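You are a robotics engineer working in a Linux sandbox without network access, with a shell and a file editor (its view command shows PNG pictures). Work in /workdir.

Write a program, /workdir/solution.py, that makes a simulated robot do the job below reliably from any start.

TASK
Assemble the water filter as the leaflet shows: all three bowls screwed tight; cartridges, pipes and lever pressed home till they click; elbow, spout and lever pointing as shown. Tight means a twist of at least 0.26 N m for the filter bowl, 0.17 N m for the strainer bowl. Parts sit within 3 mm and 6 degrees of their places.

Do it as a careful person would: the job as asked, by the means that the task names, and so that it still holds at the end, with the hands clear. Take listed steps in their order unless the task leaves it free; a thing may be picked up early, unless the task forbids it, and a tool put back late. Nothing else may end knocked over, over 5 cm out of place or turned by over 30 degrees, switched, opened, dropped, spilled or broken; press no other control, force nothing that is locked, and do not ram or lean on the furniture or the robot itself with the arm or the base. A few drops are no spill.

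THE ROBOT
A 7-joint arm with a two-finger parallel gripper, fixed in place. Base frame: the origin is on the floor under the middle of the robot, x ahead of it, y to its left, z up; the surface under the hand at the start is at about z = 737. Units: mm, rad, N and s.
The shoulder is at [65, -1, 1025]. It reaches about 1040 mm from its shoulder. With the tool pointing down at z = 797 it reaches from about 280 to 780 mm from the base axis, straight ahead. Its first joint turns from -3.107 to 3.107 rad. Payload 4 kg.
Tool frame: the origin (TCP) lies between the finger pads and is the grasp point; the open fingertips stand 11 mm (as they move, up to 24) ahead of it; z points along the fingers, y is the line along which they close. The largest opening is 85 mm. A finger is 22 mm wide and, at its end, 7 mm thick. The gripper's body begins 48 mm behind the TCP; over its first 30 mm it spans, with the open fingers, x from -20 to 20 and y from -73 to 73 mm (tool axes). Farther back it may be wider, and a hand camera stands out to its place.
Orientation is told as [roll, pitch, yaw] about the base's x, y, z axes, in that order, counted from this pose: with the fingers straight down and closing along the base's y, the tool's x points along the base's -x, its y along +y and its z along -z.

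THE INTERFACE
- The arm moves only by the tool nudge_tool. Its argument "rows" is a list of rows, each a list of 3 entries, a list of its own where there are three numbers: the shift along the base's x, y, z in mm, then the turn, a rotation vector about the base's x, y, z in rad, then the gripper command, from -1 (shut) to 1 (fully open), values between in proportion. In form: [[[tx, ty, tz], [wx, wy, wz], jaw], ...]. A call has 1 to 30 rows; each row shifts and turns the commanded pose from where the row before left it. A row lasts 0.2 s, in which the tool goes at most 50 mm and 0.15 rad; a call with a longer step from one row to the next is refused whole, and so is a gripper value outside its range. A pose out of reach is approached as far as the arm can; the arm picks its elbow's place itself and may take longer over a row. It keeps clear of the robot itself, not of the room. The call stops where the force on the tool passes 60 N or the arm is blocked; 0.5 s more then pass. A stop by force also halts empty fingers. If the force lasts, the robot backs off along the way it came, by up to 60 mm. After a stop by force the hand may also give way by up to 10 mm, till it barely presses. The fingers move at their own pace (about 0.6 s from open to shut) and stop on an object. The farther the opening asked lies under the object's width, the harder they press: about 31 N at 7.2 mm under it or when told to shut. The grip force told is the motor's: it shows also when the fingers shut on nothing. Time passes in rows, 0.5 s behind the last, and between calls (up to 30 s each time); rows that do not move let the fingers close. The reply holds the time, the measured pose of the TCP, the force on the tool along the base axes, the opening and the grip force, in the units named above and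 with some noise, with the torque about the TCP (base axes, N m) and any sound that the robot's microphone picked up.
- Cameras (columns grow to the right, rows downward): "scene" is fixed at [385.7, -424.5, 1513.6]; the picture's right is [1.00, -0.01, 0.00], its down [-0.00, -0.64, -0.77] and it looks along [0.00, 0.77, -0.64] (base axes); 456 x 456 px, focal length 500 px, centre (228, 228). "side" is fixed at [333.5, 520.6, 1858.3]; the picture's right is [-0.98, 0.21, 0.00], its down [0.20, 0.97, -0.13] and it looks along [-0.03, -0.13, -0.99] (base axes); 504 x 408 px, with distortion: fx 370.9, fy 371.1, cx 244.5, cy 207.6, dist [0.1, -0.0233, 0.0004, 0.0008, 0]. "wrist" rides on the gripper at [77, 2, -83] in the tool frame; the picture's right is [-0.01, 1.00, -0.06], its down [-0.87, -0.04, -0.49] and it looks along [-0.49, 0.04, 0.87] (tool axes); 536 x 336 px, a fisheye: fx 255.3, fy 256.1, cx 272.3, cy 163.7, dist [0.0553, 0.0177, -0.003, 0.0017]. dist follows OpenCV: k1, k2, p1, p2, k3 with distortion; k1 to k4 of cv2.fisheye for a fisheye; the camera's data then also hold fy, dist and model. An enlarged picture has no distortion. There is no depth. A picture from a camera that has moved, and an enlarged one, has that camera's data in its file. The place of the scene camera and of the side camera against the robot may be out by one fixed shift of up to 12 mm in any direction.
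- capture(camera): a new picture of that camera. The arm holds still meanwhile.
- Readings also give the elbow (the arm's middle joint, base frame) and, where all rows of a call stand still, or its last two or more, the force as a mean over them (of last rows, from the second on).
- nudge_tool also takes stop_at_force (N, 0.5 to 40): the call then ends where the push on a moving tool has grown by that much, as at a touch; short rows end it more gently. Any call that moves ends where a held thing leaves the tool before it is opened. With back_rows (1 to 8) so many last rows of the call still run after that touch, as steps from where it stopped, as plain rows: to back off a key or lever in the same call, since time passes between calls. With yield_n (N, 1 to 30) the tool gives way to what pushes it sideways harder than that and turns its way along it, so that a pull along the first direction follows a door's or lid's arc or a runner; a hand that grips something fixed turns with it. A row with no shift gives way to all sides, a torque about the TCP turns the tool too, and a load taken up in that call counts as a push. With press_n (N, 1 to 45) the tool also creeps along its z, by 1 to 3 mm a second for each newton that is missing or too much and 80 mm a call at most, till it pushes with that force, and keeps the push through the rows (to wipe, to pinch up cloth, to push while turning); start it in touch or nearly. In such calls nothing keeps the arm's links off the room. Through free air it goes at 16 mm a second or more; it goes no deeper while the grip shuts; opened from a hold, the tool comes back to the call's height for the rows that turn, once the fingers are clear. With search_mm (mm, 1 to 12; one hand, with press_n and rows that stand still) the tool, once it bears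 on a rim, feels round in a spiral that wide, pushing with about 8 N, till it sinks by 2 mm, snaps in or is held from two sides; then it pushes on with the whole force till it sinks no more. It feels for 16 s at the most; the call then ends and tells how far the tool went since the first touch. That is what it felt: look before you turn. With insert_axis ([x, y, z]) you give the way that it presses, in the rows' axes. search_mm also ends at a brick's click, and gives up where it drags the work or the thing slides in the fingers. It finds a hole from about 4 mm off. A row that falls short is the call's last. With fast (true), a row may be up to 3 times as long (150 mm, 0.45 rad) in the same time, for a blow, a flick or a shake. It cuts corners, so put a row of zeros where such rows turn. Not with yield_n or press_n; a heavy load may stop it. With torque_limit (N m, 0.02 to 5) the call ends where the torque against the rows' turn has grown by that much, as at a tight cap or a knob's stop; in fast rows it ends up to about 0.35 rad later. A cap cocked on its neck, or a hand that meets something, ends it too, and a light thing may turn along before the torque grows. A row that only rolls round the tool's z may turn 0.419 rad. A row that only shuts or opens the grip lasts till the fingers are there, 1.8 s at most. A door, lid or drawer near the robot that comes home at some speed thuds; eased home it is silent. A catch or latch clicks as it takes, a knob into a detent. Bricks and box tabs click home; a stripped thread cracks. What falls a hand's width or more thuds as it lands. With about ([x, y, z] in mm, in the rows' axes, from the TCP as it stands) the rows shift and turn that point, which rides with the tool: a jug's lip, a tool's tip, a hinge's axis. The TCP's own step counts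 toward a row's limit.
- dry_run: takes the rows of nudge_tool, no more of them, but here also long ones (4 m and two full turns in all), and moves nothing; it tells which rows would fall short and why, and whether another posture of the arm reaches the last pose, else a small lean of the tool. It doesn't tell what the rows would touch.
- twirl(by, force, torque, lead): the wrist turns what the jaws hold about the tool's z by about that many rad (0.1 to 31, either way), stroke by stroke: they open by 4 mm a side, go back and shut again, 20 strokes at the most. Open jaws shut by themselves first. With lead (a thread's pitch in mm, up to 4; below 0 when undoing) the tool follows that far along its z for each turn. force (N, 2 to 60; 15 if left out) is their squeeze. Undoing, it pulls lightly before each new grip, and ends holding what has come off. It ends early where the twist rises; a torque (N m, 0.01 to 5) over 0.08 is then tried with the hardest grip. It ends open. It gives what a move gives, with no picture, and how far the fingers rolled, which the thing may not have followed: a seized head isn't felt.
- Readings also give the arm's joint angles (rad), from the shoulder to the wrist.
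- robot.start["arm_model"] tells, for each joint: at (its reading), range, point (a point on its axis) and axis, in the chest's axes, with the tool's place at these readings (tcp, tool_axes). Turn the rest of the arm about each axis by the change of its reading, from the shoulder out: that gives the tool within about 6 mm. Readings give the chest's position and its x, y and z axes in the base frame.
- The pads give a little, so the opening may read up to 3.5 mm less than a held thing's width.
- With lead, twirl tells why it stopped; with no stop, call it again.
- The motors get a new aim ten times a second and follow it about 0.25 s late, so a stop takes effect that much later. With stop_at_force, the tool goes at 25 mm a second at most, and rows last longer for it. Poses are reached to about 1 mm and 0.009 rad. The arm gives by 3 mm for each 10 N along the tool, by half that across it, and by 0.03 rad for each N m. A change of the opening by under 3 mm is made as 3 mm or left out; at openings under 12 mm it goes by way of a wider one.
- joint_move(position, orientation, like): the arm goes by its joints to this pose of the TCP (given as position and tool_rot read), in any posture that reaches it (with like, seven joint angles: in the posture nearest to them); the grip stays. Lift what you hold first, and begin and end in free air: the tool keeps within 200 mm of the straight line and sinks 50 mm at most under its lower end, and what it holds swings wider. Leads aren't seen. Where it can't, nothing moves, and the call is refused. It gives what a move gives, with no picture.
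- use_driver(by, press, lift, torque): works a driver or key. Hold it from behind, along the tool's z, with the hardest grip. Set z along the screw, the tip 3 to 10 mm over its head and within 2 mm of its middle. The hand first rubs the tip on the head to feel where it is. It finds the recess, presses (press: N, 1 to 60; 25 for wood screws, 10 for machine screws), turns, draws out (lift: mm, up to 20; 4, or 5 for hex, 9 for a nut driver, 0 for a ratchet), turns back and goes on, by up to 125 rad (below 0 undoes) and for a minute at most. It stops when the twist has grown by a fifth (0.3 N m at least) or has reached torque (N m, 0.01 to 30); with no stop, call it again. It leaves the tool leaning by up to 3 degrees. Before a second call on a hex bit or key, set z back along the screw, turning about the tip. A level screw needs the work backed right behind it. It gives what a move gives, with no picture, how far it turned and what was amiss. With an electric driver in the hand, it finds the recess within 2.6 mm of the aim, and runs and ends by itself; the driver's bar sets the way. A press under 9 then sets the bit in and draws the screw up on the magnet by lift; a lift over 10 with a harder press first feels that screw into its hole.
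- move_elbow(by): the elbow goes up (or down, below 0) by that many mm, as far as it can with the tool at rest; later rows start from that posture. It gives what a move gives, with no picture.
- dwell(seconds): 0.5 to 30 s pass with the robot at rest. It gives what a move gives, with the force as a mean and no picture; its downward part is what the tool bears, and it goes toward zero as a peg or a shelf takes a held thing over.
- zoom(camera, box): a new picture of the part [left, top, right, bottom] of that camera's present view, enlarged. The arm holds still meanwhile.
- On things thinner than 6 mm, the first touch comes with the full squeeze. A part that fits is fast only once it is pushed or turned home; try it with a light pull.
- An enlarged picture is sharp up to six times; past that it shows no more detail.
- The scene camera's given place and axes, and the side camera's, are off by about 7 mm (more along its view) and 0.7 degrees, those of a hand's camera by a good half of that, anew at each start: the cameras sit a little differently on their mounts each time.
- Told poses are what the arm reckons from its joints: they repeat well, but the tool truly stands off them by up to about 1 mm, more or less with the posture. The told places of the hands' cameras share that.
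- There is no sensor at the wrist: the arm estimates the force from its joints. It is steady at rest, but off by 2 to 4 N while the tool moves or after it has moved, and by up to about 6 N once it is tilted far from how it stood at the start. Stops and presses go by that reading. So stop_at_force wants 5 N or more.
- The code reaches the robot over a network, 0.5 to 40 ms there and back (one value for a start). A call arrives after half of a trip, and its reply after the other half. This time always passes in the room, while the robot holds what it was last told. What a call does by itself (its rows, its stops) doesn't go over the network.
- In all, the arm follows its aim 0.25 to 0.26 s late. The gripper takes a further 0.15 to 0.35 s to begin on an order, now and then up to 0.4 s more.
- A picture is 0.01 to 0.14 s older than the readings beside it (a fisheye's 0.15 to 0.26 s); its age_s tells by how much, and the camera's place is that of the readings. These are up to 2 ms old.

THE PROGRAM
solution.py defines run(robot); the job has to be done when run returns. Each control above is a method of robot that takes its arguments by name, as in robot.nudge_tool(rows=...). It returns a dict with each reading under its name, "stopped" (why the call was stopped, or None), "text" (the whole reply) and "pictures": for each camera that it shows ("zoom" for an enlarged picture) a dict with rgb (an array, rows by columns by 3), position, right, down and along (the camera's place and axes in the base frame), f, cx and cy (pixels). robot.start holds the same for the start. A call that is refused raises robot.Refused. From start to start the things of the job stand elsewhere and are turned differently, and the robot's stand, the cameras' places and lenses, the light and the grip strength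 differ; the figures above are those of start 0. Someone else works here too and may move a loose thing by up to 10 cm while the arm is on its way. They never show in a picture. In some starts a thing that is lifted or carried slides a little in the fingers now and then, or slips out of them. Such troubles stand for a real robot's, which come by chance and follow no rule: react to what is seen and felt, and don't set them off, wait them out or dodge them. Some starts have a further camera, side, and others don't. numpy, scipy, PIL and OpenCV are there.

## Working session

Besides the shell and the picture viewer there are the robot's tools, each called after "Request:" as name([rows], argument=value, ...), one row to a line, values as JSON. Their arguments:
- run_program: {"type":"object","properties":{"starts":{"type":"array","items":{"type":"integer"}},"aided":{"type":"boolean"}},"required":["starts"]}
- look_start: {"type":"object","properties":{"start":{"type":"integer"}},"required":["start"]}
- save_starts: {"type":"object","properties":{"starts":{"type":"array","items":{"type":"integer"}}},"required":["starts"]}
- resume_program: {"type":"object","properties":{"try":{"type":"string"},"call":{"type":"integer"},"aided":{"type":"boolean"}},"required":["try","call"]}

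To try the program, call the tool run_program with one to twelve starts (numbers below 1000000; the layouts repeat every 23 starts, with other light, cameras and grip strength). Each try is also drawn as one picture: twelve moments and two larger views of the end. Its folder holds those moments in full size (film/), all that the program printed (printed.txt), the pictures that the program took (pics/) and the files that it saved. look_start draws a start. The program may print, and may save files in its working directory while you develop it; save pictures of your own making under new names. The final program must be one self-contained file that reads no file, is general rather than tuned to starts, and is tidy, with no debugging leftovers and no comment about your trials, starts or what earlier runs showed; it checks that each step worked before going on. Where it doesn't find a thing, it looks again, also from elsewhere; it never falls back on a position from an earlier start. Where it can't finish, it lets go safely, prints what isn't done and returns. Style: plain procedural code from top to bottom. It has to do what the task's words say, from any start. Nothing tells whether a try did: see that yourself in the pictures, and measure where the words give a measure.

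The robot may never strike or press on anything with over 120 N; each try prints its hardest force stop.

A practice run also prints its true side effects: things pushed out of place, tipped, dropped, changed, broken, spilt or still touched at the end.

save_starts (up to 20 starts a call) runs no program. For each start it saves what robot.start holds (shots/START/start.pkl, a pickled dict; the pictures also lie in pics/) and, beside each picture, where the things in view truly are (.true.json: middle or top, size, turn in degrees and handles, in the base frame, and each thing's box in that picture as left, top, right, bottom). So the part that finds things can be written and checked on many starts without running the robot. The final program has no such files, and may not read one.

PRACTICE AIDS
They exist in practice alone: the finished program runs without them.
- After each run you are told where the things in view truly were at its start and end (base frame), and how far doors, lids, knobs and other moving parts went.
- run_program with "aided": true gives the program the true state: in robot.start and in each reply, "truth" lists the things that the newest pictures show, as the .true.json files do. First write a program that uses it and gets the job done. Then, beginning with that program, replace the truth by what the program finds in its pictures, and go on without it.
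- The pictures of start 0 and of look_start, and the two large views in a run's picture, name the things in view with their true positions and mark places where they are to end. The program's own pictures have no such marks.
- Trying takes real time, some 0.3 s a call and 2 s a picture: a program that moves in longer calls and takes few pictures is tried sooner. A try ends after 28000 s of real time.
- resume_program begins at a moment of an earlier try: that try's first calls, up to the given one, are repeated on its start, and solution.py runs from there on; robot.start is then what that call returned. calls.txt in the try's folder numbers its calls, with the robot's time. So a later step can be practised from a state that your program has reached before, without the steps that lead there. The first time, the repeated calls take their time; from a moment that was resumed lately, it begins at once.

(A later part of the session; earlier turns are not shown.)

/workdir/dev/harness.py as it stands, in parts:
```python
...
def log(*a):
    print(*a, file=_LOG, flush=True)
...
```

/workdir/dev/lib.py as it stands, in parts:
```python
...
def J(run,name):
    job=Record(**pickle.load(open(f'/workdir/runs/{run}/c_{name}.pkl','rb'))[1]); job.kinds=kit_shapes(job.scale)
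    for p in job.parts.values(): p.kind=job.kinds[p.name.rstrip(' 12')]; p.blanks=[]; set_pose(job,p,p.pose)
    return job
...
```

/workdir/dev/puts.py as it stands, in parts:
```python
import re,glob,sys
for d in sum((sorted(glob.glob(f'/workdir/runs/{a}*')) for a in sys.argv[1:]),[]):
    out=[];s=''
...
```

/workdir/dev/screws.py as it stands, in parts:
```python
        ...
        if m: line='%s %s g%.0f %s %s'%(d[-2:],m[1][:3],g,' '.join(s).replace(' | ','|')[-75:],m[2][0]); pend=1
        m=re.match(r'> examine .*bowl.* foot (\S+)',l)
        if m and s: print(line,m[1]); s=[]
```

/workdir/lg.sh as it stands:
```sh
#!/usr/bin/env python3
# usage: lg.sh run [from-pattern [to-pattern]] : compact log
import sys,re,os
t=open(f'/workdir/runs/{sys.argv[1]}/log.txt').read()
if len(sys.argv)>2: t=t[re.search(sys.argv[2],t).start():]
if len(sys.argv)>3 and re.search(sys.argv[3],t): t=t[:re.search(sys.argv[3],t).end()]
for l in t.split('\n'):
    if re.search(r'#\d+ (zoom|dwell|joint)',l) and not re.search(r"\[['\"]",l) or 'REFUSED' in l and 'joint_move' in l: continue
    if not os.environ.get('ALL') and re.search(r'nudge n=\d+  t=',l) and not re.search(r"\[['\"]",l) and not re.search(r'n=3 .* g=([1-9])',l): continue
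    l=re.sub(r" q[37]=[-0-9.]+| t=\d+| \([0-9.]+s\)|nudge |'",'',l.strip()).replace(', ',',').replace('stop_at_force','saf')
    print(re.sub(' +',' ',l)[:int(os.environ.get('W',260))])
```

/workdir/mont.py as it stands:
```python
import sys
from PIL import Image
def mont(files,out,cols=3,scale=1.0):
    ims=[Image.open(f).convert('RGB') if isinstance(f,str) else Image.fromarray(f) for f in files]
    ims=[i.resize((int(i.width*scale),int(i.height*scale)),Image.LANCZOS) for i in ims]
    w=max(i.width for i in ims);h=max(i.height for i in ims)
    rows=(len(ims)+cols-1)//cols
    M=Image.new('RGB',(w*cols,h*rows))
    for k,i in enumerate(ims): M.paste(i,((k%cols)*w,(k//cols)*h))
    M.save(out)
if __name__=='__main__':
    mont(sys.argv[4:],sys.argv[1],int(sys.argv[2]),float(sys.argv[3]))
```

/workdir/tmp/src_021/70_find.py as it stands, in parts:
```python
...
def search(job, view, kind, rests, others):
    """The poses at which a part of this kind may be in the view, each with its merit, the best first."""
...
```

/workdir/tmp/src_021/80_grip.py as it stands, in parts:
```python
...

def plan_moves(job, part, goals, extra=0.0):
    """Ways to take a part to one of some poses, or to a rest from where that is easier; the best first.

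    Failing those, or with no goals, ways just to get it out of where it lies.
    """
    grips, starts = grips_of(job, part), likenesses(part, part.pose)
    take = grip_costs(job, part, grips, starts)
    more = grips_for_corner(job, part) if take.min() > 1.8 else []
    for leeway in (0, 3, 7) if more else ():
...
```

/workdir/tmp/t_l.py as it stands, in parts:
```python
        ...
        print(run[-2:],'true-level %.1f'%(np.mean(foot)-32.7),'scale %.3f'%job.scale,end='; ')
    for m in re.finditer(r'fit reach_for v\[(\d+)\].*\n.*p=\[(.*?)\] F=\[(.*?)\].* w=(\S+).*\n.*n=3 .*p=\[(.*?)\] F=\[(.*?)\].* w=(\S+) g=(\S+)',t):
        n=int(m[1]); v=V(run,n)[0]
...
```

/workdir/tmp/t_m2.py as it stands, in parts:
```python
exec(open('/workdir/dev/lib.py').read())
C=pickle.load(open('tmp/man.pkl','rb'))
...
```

```bash
cd /workdir && cat dev/show.py | head -30; cd runs/021_start18; python ../../mont.py /workdir/tmp/a.png 4 0.5 f0079.jpg f0091.jpg f0094.jpg f0095.jpg f0179.jpg f0191.jpg f0194.jpg f0195.jpg f0213.jpg f0217.jpg f0229.jpg f0286.jpg
```

```text
# show.py run:call ... : overlay of the first inspect fit after that call
import sys,re,cv2,numpy as np
ims=[]
for a in sys.argv[1:]:
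    run,n=a.split(':'); run=run.replace('_','_start'); t=open(f'/workdir/runs/{run}/log.txt').read()
    if n[0]=='=': k,q=int(n[1:]),''
    else:
        if n[0]=='d': t=t[t.index('checkpoint %s '%n[1:]):]; t=t[t.index('DROP'):]
        else: t=t[t.index('#%s '%n):]
        m=[m for m in re.finditer(r'fit <genexpr> v\[(\d+).* q=(\S+)',t) if float(m[2])>.45][0]; k,q=int(m[1]),m[2]
    im=cv2.resize(cv2.imread(f'/workdir/runs/{run}/f{k:04d}.jpg'),(300,300),interpolation=cv2.INTER_AREA); im=((im/255.)**.7*255).astype('u1')
    cv2.putText(im,f'{a} {k} {q}',(3,14),0,.45,(0,255,255)); ims.append(im)
c=min(5,len(ims)); ims+=[ims[0]*0]*(-len(ims)%c)
cv2.imwrite('/workdir/tmp/a.png',np.vstack([np.hstack(ims[i:i+c]) for i in range(0,len(ims),c)]))
```

View /workdir/tmp/a.png

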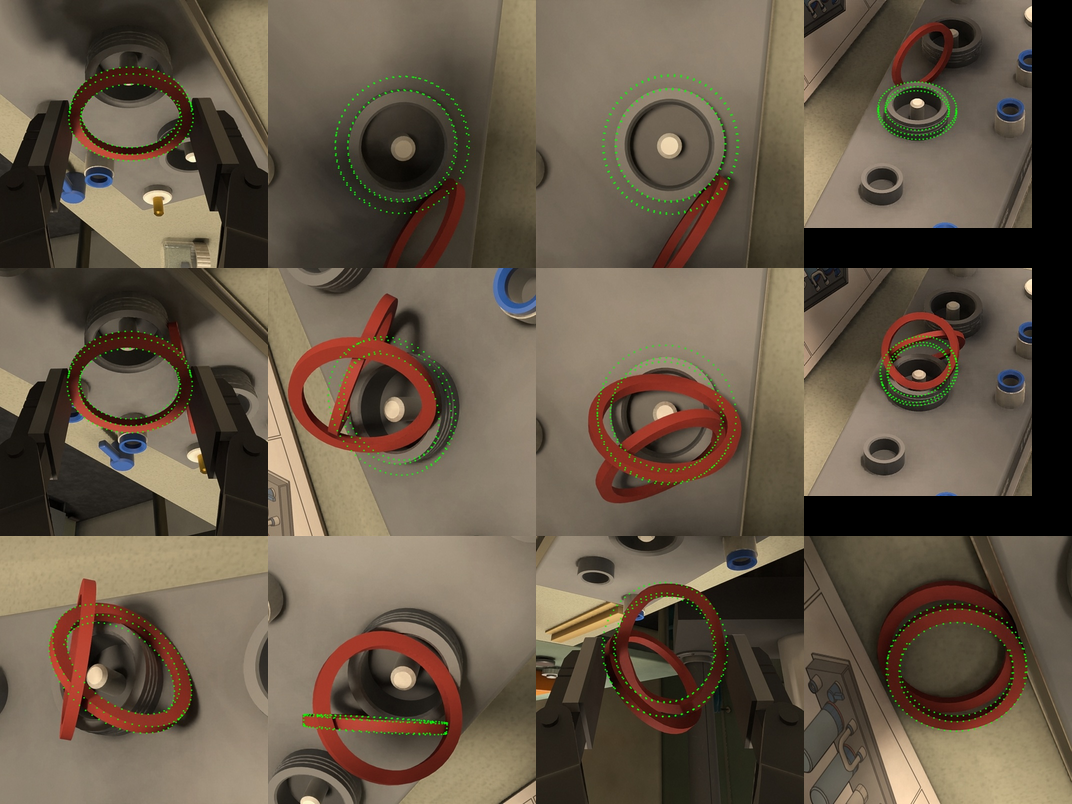

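```bash
cd /workdir && python dev/story.py 020 021 | sed -E 's/T\([^)]*\) ?//g' | grep -E "^(==|0 |1 )" | paste - - - | sed -E 's/ok @[0-9]+ +//g; s/== //' | cut -c1-200; sed -n 80,92p runs/021_start18/calls.txt | cut -c1-400; ALL=1 W=200 ./lg.sh 021_start18 "#81 " "#90 " 2>/dev/null
```

```text
020_start46	0 P0.2 put E42.2/16 push E33.7/0	1 P0.2 put E34.1/0
020_start47	0 P0.2 put E35.7/1	1 P0.3 put E35.8/8 push E34.3/1
020_start48	0 P0.3 put E34.1/0	1 P0.1 put E34.1/0
020_start49	0 P0.1 put E35.1/1	1 P0.1 put E34.5/0
020_start50	0 P0.3 put E34.6/0	1 P0.4 put E34.1/0
020_start51	0 P0.4 put E34.2/0	1 P0.4 put E33.9/0
020_start52	0 P0.1 put E33.9/0	1 P0.1 put E34.4/0
020_start53	0 P0.2 put E34.9/1	1 P0.2 put E34.4/0
020_start54	0 P0.3 put E34.1/0	1 P0.2 put E34.9/8 push E34.6/1
020_start55	0 P0.3 put E34.6/0	1 P0.3 put E33.8/0
020_start56	0 P0.3 put E34.1/0	1 P0.1 put E34.8/0
020_start57	0 P0.3 put E34.0/0	1 P0.3 put E34.3/0
021_start12	0 P0.2 put E33.9/0	1 P0.3 put E42.0/17 push E34.8/8 push E35.2/7 P1.8 lost E33.7/1
021_start13	0 P0.1 put E34.1/0	1 P0.3 put E33.9/0
021_start14	0 P0.3 put E34.5/0	1 P0.3 put E33.7/0
021_start15	0 P0.3 put E34.1/0	1 P0.2 put E34.1/0
021_start16	0 P0.3 put E33.9/0	1 P0.1 put E34.0/0
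021_start17	0 P0.2 put E34.1/0	1 P0.3 put E34.5/0
021_start18	0 P0.3 put E! E! LOC! E! E! P0.4 put E! E! P1.5 lost i P0.8 put E41.8/17 push E34.4/0	1 P2.2 put E33.5/0
021_start19	0 P0.1 put E34.0/0	1 P0.2 put E34.5/0
021_start21	0 P0.3 put E34.7/1	1 P0.2 put E35.9/8 push E35.6/8 push E36.0/1
021_start22	0 P0.1 put E34.3/0	1 P0.3 put E34.4/0
021_start69	0 P0.3 put E34.2/0	1 P0.2 put E34.1/0
80 195.5 s zoom
81 196.2 s zoom
82 196.3 s zoom
83 198.5 s nudge_tool
84 199.2 s nudge_tool
85 202.8 s nudge_tool
86 204.8 s nudge_tool
87 206.3 s nudge_tool
88 207.9 s nudge_tool
89 212.6 s joint_move
90 213.6 s dwell
91 213.6 s zoom
92 215.6 s joint_move
fit track_manifold v[81,82] q=0.80 d=[-0.2 -0.1 -0. ] rot=[0.0,-0.0,-0.0]
#83 n=2 {saf: 9} p=[424.3,247.9,812.0] F=[0.5,0.3,-0.6] M=[-0.04,-0.02,0.0] w=51.3 g=0.1 
#84 n=1 {saf: 9} p=[424.3,248.2,806.5] F=[-0.1,0.0,1.2] M=[-0.01,-0.08,-0.16] w=51.3 g=0.0 
#85 n=15 p=[424.6,247.9,800.5] F=[2.02,-0.78,2.26] M=[0.05,-0.08,-0.14] w=51.7 g=1.4 
#86 n=7 {saf: 7} p=[423.3,247.8,793.7] F=[1.9,-0.1,0.8] M=[-0.11,0.43,-0.1] w=51.3 g=0.0 
> put_on_seat True foot [-0.7 -0.6 38.2] @86
#87 n=3 p=[423.3,247.9,793.8] F=[1.86,-0.02,0.72] M=[-0.14,0.41,-0.1] w=74.5 g=0.1 
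#88 n=5 p=[424.6,247.4,854.5] F=[-0.2,-0.7,-1.3] M=[0.04,-0.12,0.12] w=74.5 g=0.2 
#90
```

```bash
cd /workdir && cat src/30_camera.py; cat src/75_stock.py
```

```text
# ---------------------------------------------------------------- the cameras

def camera_pose(picture):
    return pose(picture["position"], frame(picture["along"], picture["right"]))


def fisheye_pixel(lens, ray):
    angle = np.arctan2(np.hypot(ray[0], ray[1]), ray[2])
    bent = angle * np.polyval([*lens["dist"][::-1], 1.0], angle ** 2)
    return np.array([lens["cx"], lens["cy"]]) + bent * unit(ray[:2]) * [lens["f"], lens["fy"]]


def enlarge(job, camera, middle, half):
    """A view of the square round a pixel of a camera."""
    size = np.array(job.lenses[camera]["rgb"].shape[1::-1])
    half = np.clip(half, size.max() / 13, size.min() / 2.4)
    middle = np.clip(middle, half, size - half)
    square = [int(v) for v in np.round([*(middle - half), *(middle + half)])]
    picture = job.robot.zoom(camera=camera, box=square)["pictures"]["zoom"]
    told = camera_pose(picture)
    elbow, wrist = job.reply["elbow"], carry(job.tool, -job.arm.hand_length * Z)
    arm = [cylinder(job.arm.points[1], elbow, 50), cylinder(elbow, wrist, 48)] if camera == "scene" else []
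    return Record(rgb=np.asarray(picture["rgb"], np.uint8), told=told, pose=told @ job.corrections[camera], f=picture["f"],
                  centre=np.array([picture["cx"], picture["cy"]]) - 0.5, tool=job.tool, opening=job.opening, arm=arm,
                  play=1.2 * job.scene_aligned if camera == "scene" else 0.25)


def snap(job, point, radius):
    """The hand camera's view of a ball round a point, from where the hand is."""
    lens, ray = job.lenses["wrist"], carry(inverse(job.tool @ job.mount), point)
    return enlarge(job, "wrist", fisheye_pixel(lens, ray), lens["f"] * np.arctan2(radius, np.linalg.norm(ray)))


def snap_from_afar(job, point, radius):
    """The scene camera's view of a ball round a point."""
    lens = job.lenses["scene"]
    ray = carry(inverse(camera_pose(lens) @ job.corrections["scene"]), point)
    return enlarge(job, "scene", [lens["cx"], lens["cy"]] + lens["f"] * ray[:2] / ray[2], lens["f"] * radius / ray[2])


def second_view(job, point, radius):
    """A list with the scene camera's view of a point, or an empty one if that camera couldn't be aligned."""
    return [snap_from_afar(job, point, radius)] if job.scene_aligned else []


def project(view, points):
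    local = (np.asarray(points) - view.pose[:3, 3]) @ view.pose[:3, :3]
    return view.centre + view.f * local[..., :2] / np.maximum(local[..., 2:], 1.0)


def rays(view, pixels):
    flat = (np.asarray(pixels, float) - view.centre) / view.f
    return unit(np.concatenate([flat, np.ones_like(flat[..., :1])], -1) @ view.pose[:3, :3].T)


def on_level(view, pixels, level):
    ray = rays(view, pixels)
    return view.pose[:3, 3] + ray * (level - view.pose[2, 3]) / np.minimum(ray[..., 2:], -0.05)


def look_at(job, point, radius, distance, toward=Z, spin=None, screens=()):
    """Takes the camera to see a point, from as near to the direction `toward` as it can."""
    sight = frame([-0.24, 0, 0.97], X)
    leans = [(0.0, 0.0)] + [(lean, k * np.pi / 4) for lean in (0.2, 0.4, 0.65) for k in range(8)]
    poses, costs = [], []
    for lean, side in leans:
        back = frame(toward, X) @ turn(heading(side) * lean) @ Z
        hidden = blocked(screens, point + back * distance, point + ring_points(radius / 2, 0, 12)).mean()
        for extra in (0, 50, 120):
            for roll in np.arange(12) * np.pi / 6 if spin is None else spin + np.array([0, -0.3, 0.3]):
                axes = frame(-back, heading(roll)) @ sight.T
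                poses.append(pose(point + back * (distance + extra) - axes @ job.mount[:3, 3], axes))
                costs.append(lean * 4 + extra / 60 + hidden * 6)
    poses = np.array(poses)
    joints, slack = joints_for(job.arm, poses)
    costs = costs + np.abs(joints - job.joints).max(1) * 0.4 + np.maximum(0.6 - slack, 0) * 3
    usable = np.flatnonzero(slack > 0.1)
    usable = usable[travel_gaps(job, joints[usable]) > 25] if len(usable) else usable
    for k in usable[np.argsort(costs[usable])][:4]:
        if travel(job, poses[k]):
            rest(job)
            return snap(job, point, radius)
    return None


def begin(robot):
    """Everything that the program knows, as it stands at the start."""
    job = Record(robot=robot, arm=read_arm(robot.start), lenses=robot.start["pictures"], scene_aligned=False,
                 corrections={"wrist": np.eye(4), "scene": np.eye(4)}, jaw=1.0, clicks=0, held=None,
                 load=np.zeros((0, 4)), solids={}, level=737.0, scale=1.0, parts={}, chance=np.random.default_rng(0))
    note(job, robot.start)
    job.mount = inverse(job.tool) @ camera_pose(job.lenses["wrist"])
    rest(job)
    return job


# ---------------------------------------------------------------- keeping track of the parts

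PIPES = {"link pipe": pose((-50, -30, 4)), "curved spout": pose((-40.5, 35, 4), turn(Y * 0.025))}  # in the rack
ARCHES = {"link pipe": np.array([0, 0, 35]), "curved spout": np.array([32, 0, 117])}  # what shows of them standing
FLAT = (3, 3, 0.05, 0.001, 0.001, 0.05)  # the freedom of a thing that only slides on the table
SEEN = 0.45  # the least share of its outline by which a thing counts as seen
SURE = 0.62  # the share at which there is no need to look elsewhere


def solids_at(kind, where):
    return [Record(round=solid.round, half=solid.half, into=solid.into @ inverse(where)) for solid in kind.solids]


def set_pose(job, part, where):
    """Notes where a part is; None while it is held or lost. A ring is the same either way up."""
    if where is not None and "ring" in part.name and where[2, 2] < 0:
        where = turned_about(where, carry(where, part.kind.middle), np.pi * where[:3, 0])
    part.pose = where
    job.solids[part.name] = [] if where is None else solids_at(part.kind, where)
    if where is not None:
        part.last = carry(where, part.kind.middle)


def screens_for(job, name):
    """All that may hide the thing of this name."""
    return job.screens + [solid for other in ("manifold", *job.parts) if other != name for solid in job.solids.get(other, [])]


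def swivelled(kind, where, angles):
    return [turned_about(where, carry(where, kind.middle), Z * angle) for angle in angles]


def set_manifold(job, where):
    """Notes where the manifold is, and with it the parts that sit on it."""
    for part in job.parts.values():
        if part.seated:
            set_pose(job, part, where @ inverse(job.manifold) @ part.pose)
    job.manifold = where
    job.solids["manifold"] = solids_at(job.kinds["manifold"], where)


def track_manifold(job, views):
    """Follows a small shift of the manifold. False if the views don't show it."""
    kind = job.kinds["manifold"]
    where, share = fit_among(views, kind, swivelled(kind, job.manifold, (0, -0.03, 0.03, -0.06, 0.06)),
                             lattice((-9, 10, 3), (-9, 10, 3), (0, 1)), FLAT, screens_for(job, "manifold"))
    if share > SEEN:
        set_manifold(job, pose([*where[:2, 3], job.level], frame(Z, where[:3, 0])))
    return share > SEEN


def refind_manifold(job):
    """Looks for the manifold from above, within a hand's width of where it was."""
    kind = job.kinds["manifold"]
    for lean in (0.35, 0.0):
        toward = Z - lean * job.worktop[:3, 1]
        view = look_at(job, on_manifold(job, 45 * Z), 260, 400, toward)
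        if view and not track_manifold(job, [view]):
            where, share = fit_among([view], kind, swivelled(kind, job.manifold, np.arange(-0.8, 0.8, 0.03)),
                                     lattice((-105, 106, 3), (-105, 106, 3), (0, 1)), FLAT, job.screens)
            if share > 0.35:
                set_manifold(job, where)
        view = look_at(job, on_manifold(job, 45 * Z), 160, 250, toward)
        if view and track_manifold(job, [view]):
            return True
    return False


def align_scene_camera(job):
    """Corrects the scene camera's pose, by the manifold as the hand's camera has measured it."""
    kind, told = job.kinds["manifold"], camera_pose(job.lenses["scene"])
    for places, radius, reach in (([0], 220, 45), ([-80, 80], 100, 3)):
        views = [snap_from_afar(job, on_manifold(job, (x, 0, 45)), radius) for x in places]
        shifts = lattice((-reach, reach + 1, 1.5), (-reach, reach + 1, 1.5), (0, 1)) @ told[:3, :3].T
        where, share = fit_among(views, kind, [job.manifold], shifts, (3, 3, 6, 0.006, 0.006, 0.006),
                                 screens_for(job, "manifold"), told)
        job.corrections["scene"] = inverse(told) @ job.manifold @ inverse(where) @ views[0].pose
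    job.scene_aligned = share > SEEN


def taken(job, part, where):
    """Whether something else is known to stand where a part would be."""
    points = carry(where, part.kind.balls[:, :3])
    depths = [distance_to(solid, points) for solid in screens_for(job, part.name) + job.solids["leaflet"]]
    return not part.racked and (np.min(depths, 0) < -1).mean() > 0.3


def leads_in(job, part, views):
    """The poses at which a part may be in some views, the likeliest first. A stray one may lie on top of something."""
    kind = part.kind
    rests = kind.rests if part.strayed else [kind.rests[k] for k in kind.usual]
    others = job.screens + job.solids["manifold"] if part.name == "pipe rack" else screens_for(job, part.name)
    found = [lead for view in views for lead in search(job, view, kind, rests, others)]
    for view in views if part.strayed else []:
        found += [(0.9 * merit, where) for merit, where in search(job, view, kind, [shifted(lie, 30 * Z) for lie in rests], job.screens)
                  if gaps_of(job, kind.balls, where[None], (part.name,))[0] < 10 and not taken(job, part, where)]
    leads = []
    for merit, where in sorted(found, key=lambda lead: -lead[0]):
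        if merit > 0.36 and all(np.linalg.norm(carry(where, kind.middle) - carry(lead, kind.middle)) > 20 for lead in leads):
            leads.append(where)
    return leads


def note_lead(job, part, where):
    """Notes where a loose part is; the rack takes its pipes along."""
    set_pose(job, part, where)
    if part.name == "pipe rack" and where is not None:
        for name, place in PIPES.items():
            if job.parts[name].racked:
                set_pose(job, job.parts[name], where @ pose(place[:3, 3] * job.scale, place[:3, :3]))


def take_stock(job, views):
    """Finds all the parts roughly, the plainest to see first."""
    job.kinds = kit_shapes(job.scale)
    for name in ("pipe rack", *PIPES, "seal ring 1", "seal ring 2", "filter bowl 1", "filter bowl 2", "black cartridge",
                 "inlet elbow", "tap lever", "white cartridge", "strainer gauze", "strainer bowl"):
        job.parts[name] = Record(name=name, kind=job.kinds[name.rstrip(" 12")], pose=None, last=None,
                                 racked=name in PIPES, strayed=False, seated=False, fast=False, tries=0, blanks=[])
    set_manifold(job, job.manifold)
    for part in job.parts.values():
        if not part.racked:
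            note_lead(job, part, next(iter(leads_in(job, part, views)), None))
    align_scene_camera(job)
    locate(job, job.parts["pipe rack"])
    del job.solids["unseen"]


def note_rail(job, part, view):
    """Notes the piece of rail on which a ring rests, by the run of the edges that show through the ring."""
    flat, _ = top_view(view, pose(part.pose[:3, 3]), (-20, -20), (20, 20), 0.5)
    back, right = np.gradient(flat, axis=(0, 1))
    inside = np.hypot(*np.mgrid[-20:20:0.5, -20:20:0.5]) < 19 * job.scale
    across = np.angle(((right + 1j * back) ** 2)[inside].sum()) / 2
    rail = pose(part.pose[:3, 3], turn(Z * across))
    job.solids["rail of " + part.name] = [box(rail, (-10, -48, -20), (10, 48, 0)), box(rail, (-22, -48, -20), (22, 48, -8))]


def close_views(job, part):
    """Views of a part from near by: two, or three of a stray one."""
    middle, size, inward = part.last, part.kind.size, -unit(part.last * [1, 1, 0])
    sides = [Z + 0.6 * np.cross(Z, inward)] * (part.strayed and not part.seated) + [Z + 0.6 * inward, Z]
    if part.name in PIPES and part.pose[2, 2] > 0.7:
        front = part.pose[:3, 1] * np.sign(part.pose[:3, 1] @ inward)
        middle, size = carry(part.pose, ARCHES[part.name] * job.scale), 60
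        sides = [Z + 0.9 * front + side * part.pose[:3, 0] for side in (-0.6, 0.6)]
    views = [look_at(job, middle, size + 25, max(210, 2.6 * size), side, screens=screens_for(job, part.name)) for side in sides]
    return [view for view in views if view]


def fit_near(job, views, part, where):
    """As fit_pose, for a loose part whose pose is roughly known, perhaps end for end."""
    kind, guesses = part.kind, [where]
    if part.name == "pipe rack" or kind.round and abs(where[2, 2]) < 0.9:
        guesses.append(turned_about(where, carry(where, kind.middle), np.pi * where[:3, 0 if kind.round else 2]))
    return max((fit_among(views, kind, swivelled(kind, guess, (0, -0.1, 0.1, -0.2, 0.2)), lattice((-9, 10, 3), (-9, 10, 3), (0, 1)),
                          (10, 10, 1, 0.03, 0.03, 0.3), screens_for(job, part.name)) for guess in guesses), key=lambda fit: fit[1])


def inspect(job, part, sightings):
    """Measures a loose part's pose from near by, and adds it to the sightings if it is seen. True if it is plain to see.

    A sighting counts for less where grips have come up blank.
    """
    views = close_views(job, part)
    if not views:
        return False
    where, share = fit_near(job, views, part, part.pose)
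    if part.strayed and share < 0.8:
        odd = fit_near(job, views, part, fit_any_way(job, views, part)[0])
        if odd[1] > max(share + 0.05, 0.55) and not taken(job, part, odd[0]):
            where, share = odd
    if share < SEEN:
        return False
    note_lead(job, part, where)
    if "ring" in part.name and 7 < where[2, 3] - job.level < 20:
        note_rail(job, part, views[-1])
    sightings.append((share - 0.06 * sum(np.linalg.norm(blank - part.last) < 25 for blank in part.blanks), where))
    return sightings[-1][0] > SURE


def recheck(job, view):
    """Finds anew those loose parts that a view no longer shows where they were."""
    missing = []
    for part in job.parts.values():
        if part.pose is not None and not part.seated and not part.racked:
            others, points = screens_for(job, part.name), carry(part.pose, part.kind.spots)
            shown = in_picture(view, project(view, points), 15) & ~hidden_by_hand(view, points)
            if (shown & ~blocked(others, view.pose[:3, 3], points)).mean() > 0.7:
                if fit_pose([view], part.kind, part.pose, ON_TABLE, others)[1] < 0.38:
                    missing.append((part, part.pose))
    for part, _ in missing:
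        set_pose(job, part, None)
    for part, before in missing:
        leads = [lead for lead in leads_in(job, part, [view]) if np.linalg.norm(carry(lead, part.kind.middle) - part.last) < 130]
        note_lead(job, part, next(iter(leads), before))


def locate(job, part):
    """Measures where a loose part is now, and looks farther and farther round if it isn't where it was."""
    last, sightings = part.last, []
    view = None if last is None else look_at(job, last, 215, 380, screens=job.screens)
    if view:
        recheck(job, view)
    if part.pose is not None and inspect(job, part, sightings):
        return True
    if part.racked and locate(job, job.parts["pipe rack"]) and (inspect(job, part, sightings) or sightings):
        return True
    part.racked = False
    for lean in (None, 0.0, 0.45):
        if lean is None:
            views = [] if last is None else [look_at(job, last, 215, 380, screens=job.screens)]
        else:
            views, part.strayed = overview(job, lean), True
        for where in leads_in(job, part, [view for view in views if view])[:2 if lean is None else 4]:
            note_lead(job, part, where)
            if inspect(job, part, sightings):
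                return True
    note_lead(job, part, max(sightings, key=lambda sighting: sighting[0], default=(0, None))[1])
    return part.pose is not None
```

```bash
cd /workdir && cat > solution.py <<'E'
import numpy as np, cv2
def run(robot):
    ims=[]
    def shot():
        r=robot.zoom(camera='wrist',box=[172,100,372,300]); a=np.asarray(r['pictures']['zoom']['rgb'],'u1')
        s=robot.capture(camera='scene'); c=s['pictures']['scene']
        p=np.array([426,245,785.])-c['position']; z=p@c['along']; u=c['cx']+c['f']*(p@c['right'])/z; v=c['cy']+c['f']*(p@c['down'])/z
        r=robot.zoom(camera='scene',box=[int(u-38),int(v-38),int(u+38),int(v+38)]); b=np.asarray(r['pictures']['zoom']['rgb'],'u1')
        ims.append(np.vstack([cv2.resize(a,(330,330)),cv2.resize(b,(330,330))]))
        print([(t['centre'],t.get('tilt'),t.get('foot_top_z')) for t in r.get('truth',[]) if 'ring' in t['name']])
    shot()
    r=robot.nudge_tool(rows=[[[0,0,0],[0,0,0],2*74.5/85-1]]*3); print(r['text'][-200:])
    shot()
    r=robot.nudge_tool(rows=[[[0,0,5],[0,0,0],2*74.5/85-1]]*3)
    shot()
    r=robot.nudge_tool(rows=[[[0,0,15],[0,0,0],2*74.5/85-1]]*3)
    shot()
    cv2.imwrite('x.png',np.hstack(ims)[...,::-1])
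E
```

```text
(no output)
```

Request:
resume_program(try="021_start18", call=86, aided=true)

```text
start 18: the program ran to its end; ended at 208 s after 15 calls; force stops 0; side effects: none; picture: runs/023_start18/film.png
truly, at the start (base frame, mm): filter manifold middle [423.0, 221.0, 762.0], turned -35.0 degrees; seal ring middle [116.0, 381.0, 754.0], turned -45.0 degrees; seal ring middle [182.0, 315.0, 754.0], turned -45.0 degrees; strainer gauze middle [774.0, -66.0, 758.0], turned 110.0 degrees; white cartridge middle [166.0, 450.0, 753.0], turned -21.0 degrees; black cartridge middle [307.0, 446.0, 753.0], turned 69.0 degrees; filter bowl middle [331.0, 588.0, 763.0], turned -8.0 degrees; filter bowl middle [194.0, 560.0, 763.0], turned -3.0 degrees; strainer bowl middle [624.0, -28.0, 755.0], turned -159.0 degrees; link pipe middle [769.0, 83.0, 771.0], turned 141.0 degrees; inlet elbow middle [666.0, -115.0, 743.0], turned 37.0 degrees; curved spout middle [840.0, 105.0, 815.0], turned -39.0 degrees; tap lever middle [443.0, 75.0, 747.0], turned -143.0 degrees; leaflet middle [563.0, 370.0, 865.0], turned -42.0 degrees
truly, at the end (base frame, mm): filter manifold middle [423.0, 221.0, 762.0], turned -35.0 degrees; seal ring middle [426.0, 246.0, 780.0], turned -64.0 degrees; seal ring middle [182.0, 315.0, 754.0], turned -45.0 degrees; strainer gauze middle [774.0, -66.0, 758.0], turned 110.0 degrees; white cartridge middle [166.0, 450.0, 753.0], turned -21.0 degrees; black cartridge middle [307.0, 446.0, 753.0], turned 69.0 degrees; filter bowl middle [331.0, 588.0, 763.0], turned -8.0 degrees; filter bowl middle [194.0, 560.0, 763.0], turned -3.0 degrees; strainer bowl middle [624.0, -28.0, 755.0], turned -159.0 degrees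; link pipe middle [769.0, 83.0, 771.0], turned 141.0 degrees; inlet elbow middle [666.0, -115.0, 743.0], turned 37.0 degrees; curved spout middle [840.0, 105.0, 815.0], turned -39.0 degrees; tap lever middle [443.0, 75.0, 747.0], turned -143.0 degrees; leaflet middle [563.0, 370.0, 865.0], turned -42.0 degrees; seal rest middle [149.0, 348.0, 745.0], turned -45.0 degrees; pipe rack middle [824.0, 75.0, 748.0], turned -39.0 degrees
[([440.0, 252.0, 802.0], 73, [776.0, 828.0]), ([182.0, 315.0, 754.0], 0, [752.0, 756.0])]
721, 1.075]
elbow: [259.0, 178.9, 1349.1]
joints allow a turn about the tool's z of: [5.411, -2.618]
chest position: [0.1, -0.1, 1024.7]
chest axes: [[1.0, 0.0, 0.0], [0.0, 1.0, 0.0], [0.0, 0.0, 1.0]]
[([426.0, 246.0, 780.0], 21, [769.0, 791.0]), ([182.0, 315.0, 754.0], 0, [752.0, 756.0])]
[([426.0, 246.0, 780.0], 21, [769.0, 791.0]), ([182.0, 315.0, 754.0], 0, [752.0, 756.0])]
[([426.0, 246.0, 780.0], 21, [769.0, 791.0]), ([182.0, 315.0, 754.0], 0, [752.0, 756.0])]
```

View /workdir/runs/023_start18/x.png

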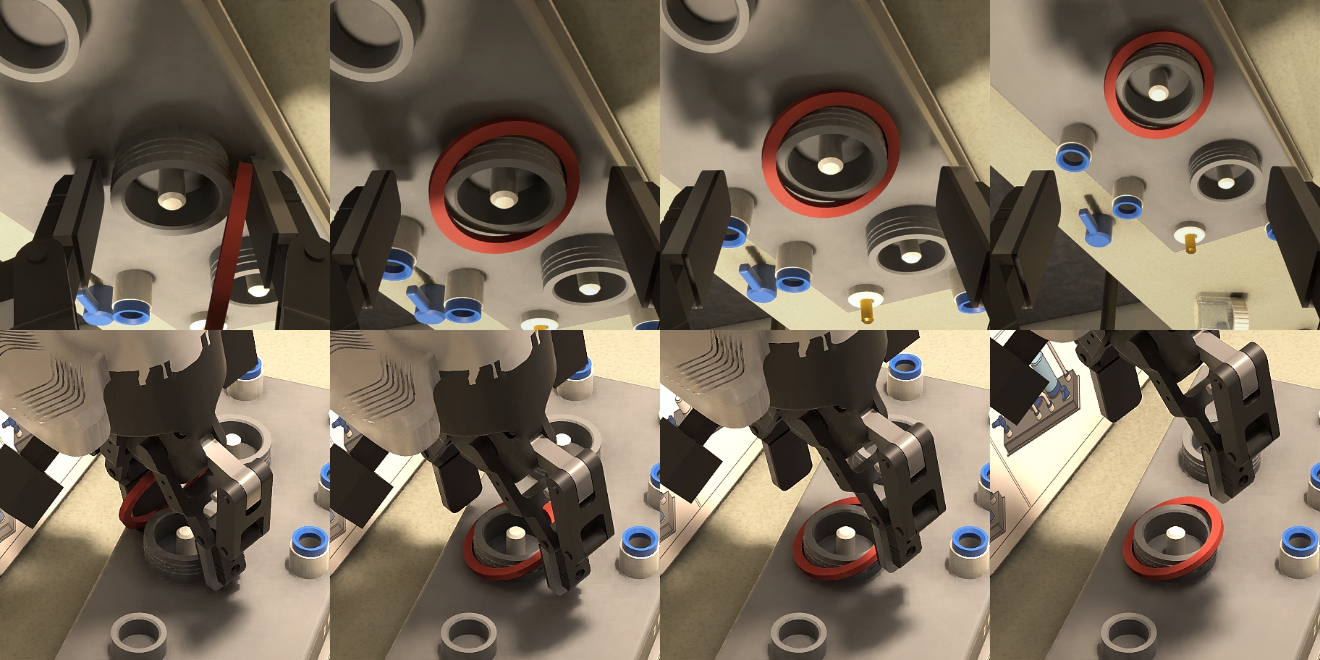

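```bash
cd /workdir && cat > dev/rings.py <<'E'
import re,sys,glob,pickle
sys.path.insert(0,'/workdir/dev')
from lib import *
for d in sum((sorted(glob.glob(f'/workdir/runs/{a}*')) for a in sys.argv[1:]),[]):
    t=open(d+'/log.txt').read()
    try: sc=J(d.split('/')[-1],'0').scale
    except Exception as e: sc=0
    L=t[:t.index('STEP 1') if 'STEP 1' in t else None].split('\n')
    for i,l in enumerate(L):
        if 'put_on_seat True' in l:
            N=[x for x in L[i-5:i] if 'nudge' in x][-3:]
            o=[re.search(r'F=\[(.*?)\].* w=(\S+) g=(\S+)',x).groups() for x in N]
            e=next(x for x in L[i:] if '> examine' in x)
            pl=[x for x in L[:i] if 'plan_moves' in x][-1]
            print(d.split('start')[-1],'OD %.1f'%(54*sc),re.search(r'tilt \d+',pl)[0],' | '.join('%s g%s F%s'%(w,g,','.join('%.0f'%float(v) for v in F.split(','))) for F,w,g in o), re.search(r'(True|False).*(foot.*tilt \S+)',e).groups())
E
OMP_NUM_THREADS=1 python dev/rings.py 020 021; grep -n -i "ring" src/60_kit.py src/80_grip.py
```

```text
src/60_kit.py:12:    around = ring_points(1, 0, int(radius * 2) + 10) @ frame(axis, Y).T
src/60_kit.py:60:    ring = [rim(Z * height, radius) for height in (0, 4) for radius in (22.9, 28.1)]
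src/60_kit.py:61:    ring.append(Record(solids=wall, edges=[], flanks=rod(Z * 0, Z * 4, 28.1).flanks))
src/60_kit.py:90:        "seal ring": shape(scale, ring, "red", ring_points(25.4, 2, 16), [(Y * 0, 14 / scale + 2), (Y * 0, 2)],
src/60_kit.py:101:        "tap lever": shape(scale, lever, "blue", [*ring_points(8, 16, 6), *spaced((12, 0, 16), (38, 0, 16), 5)],
src/80_grip.py:21:    if "ring" in name:
```

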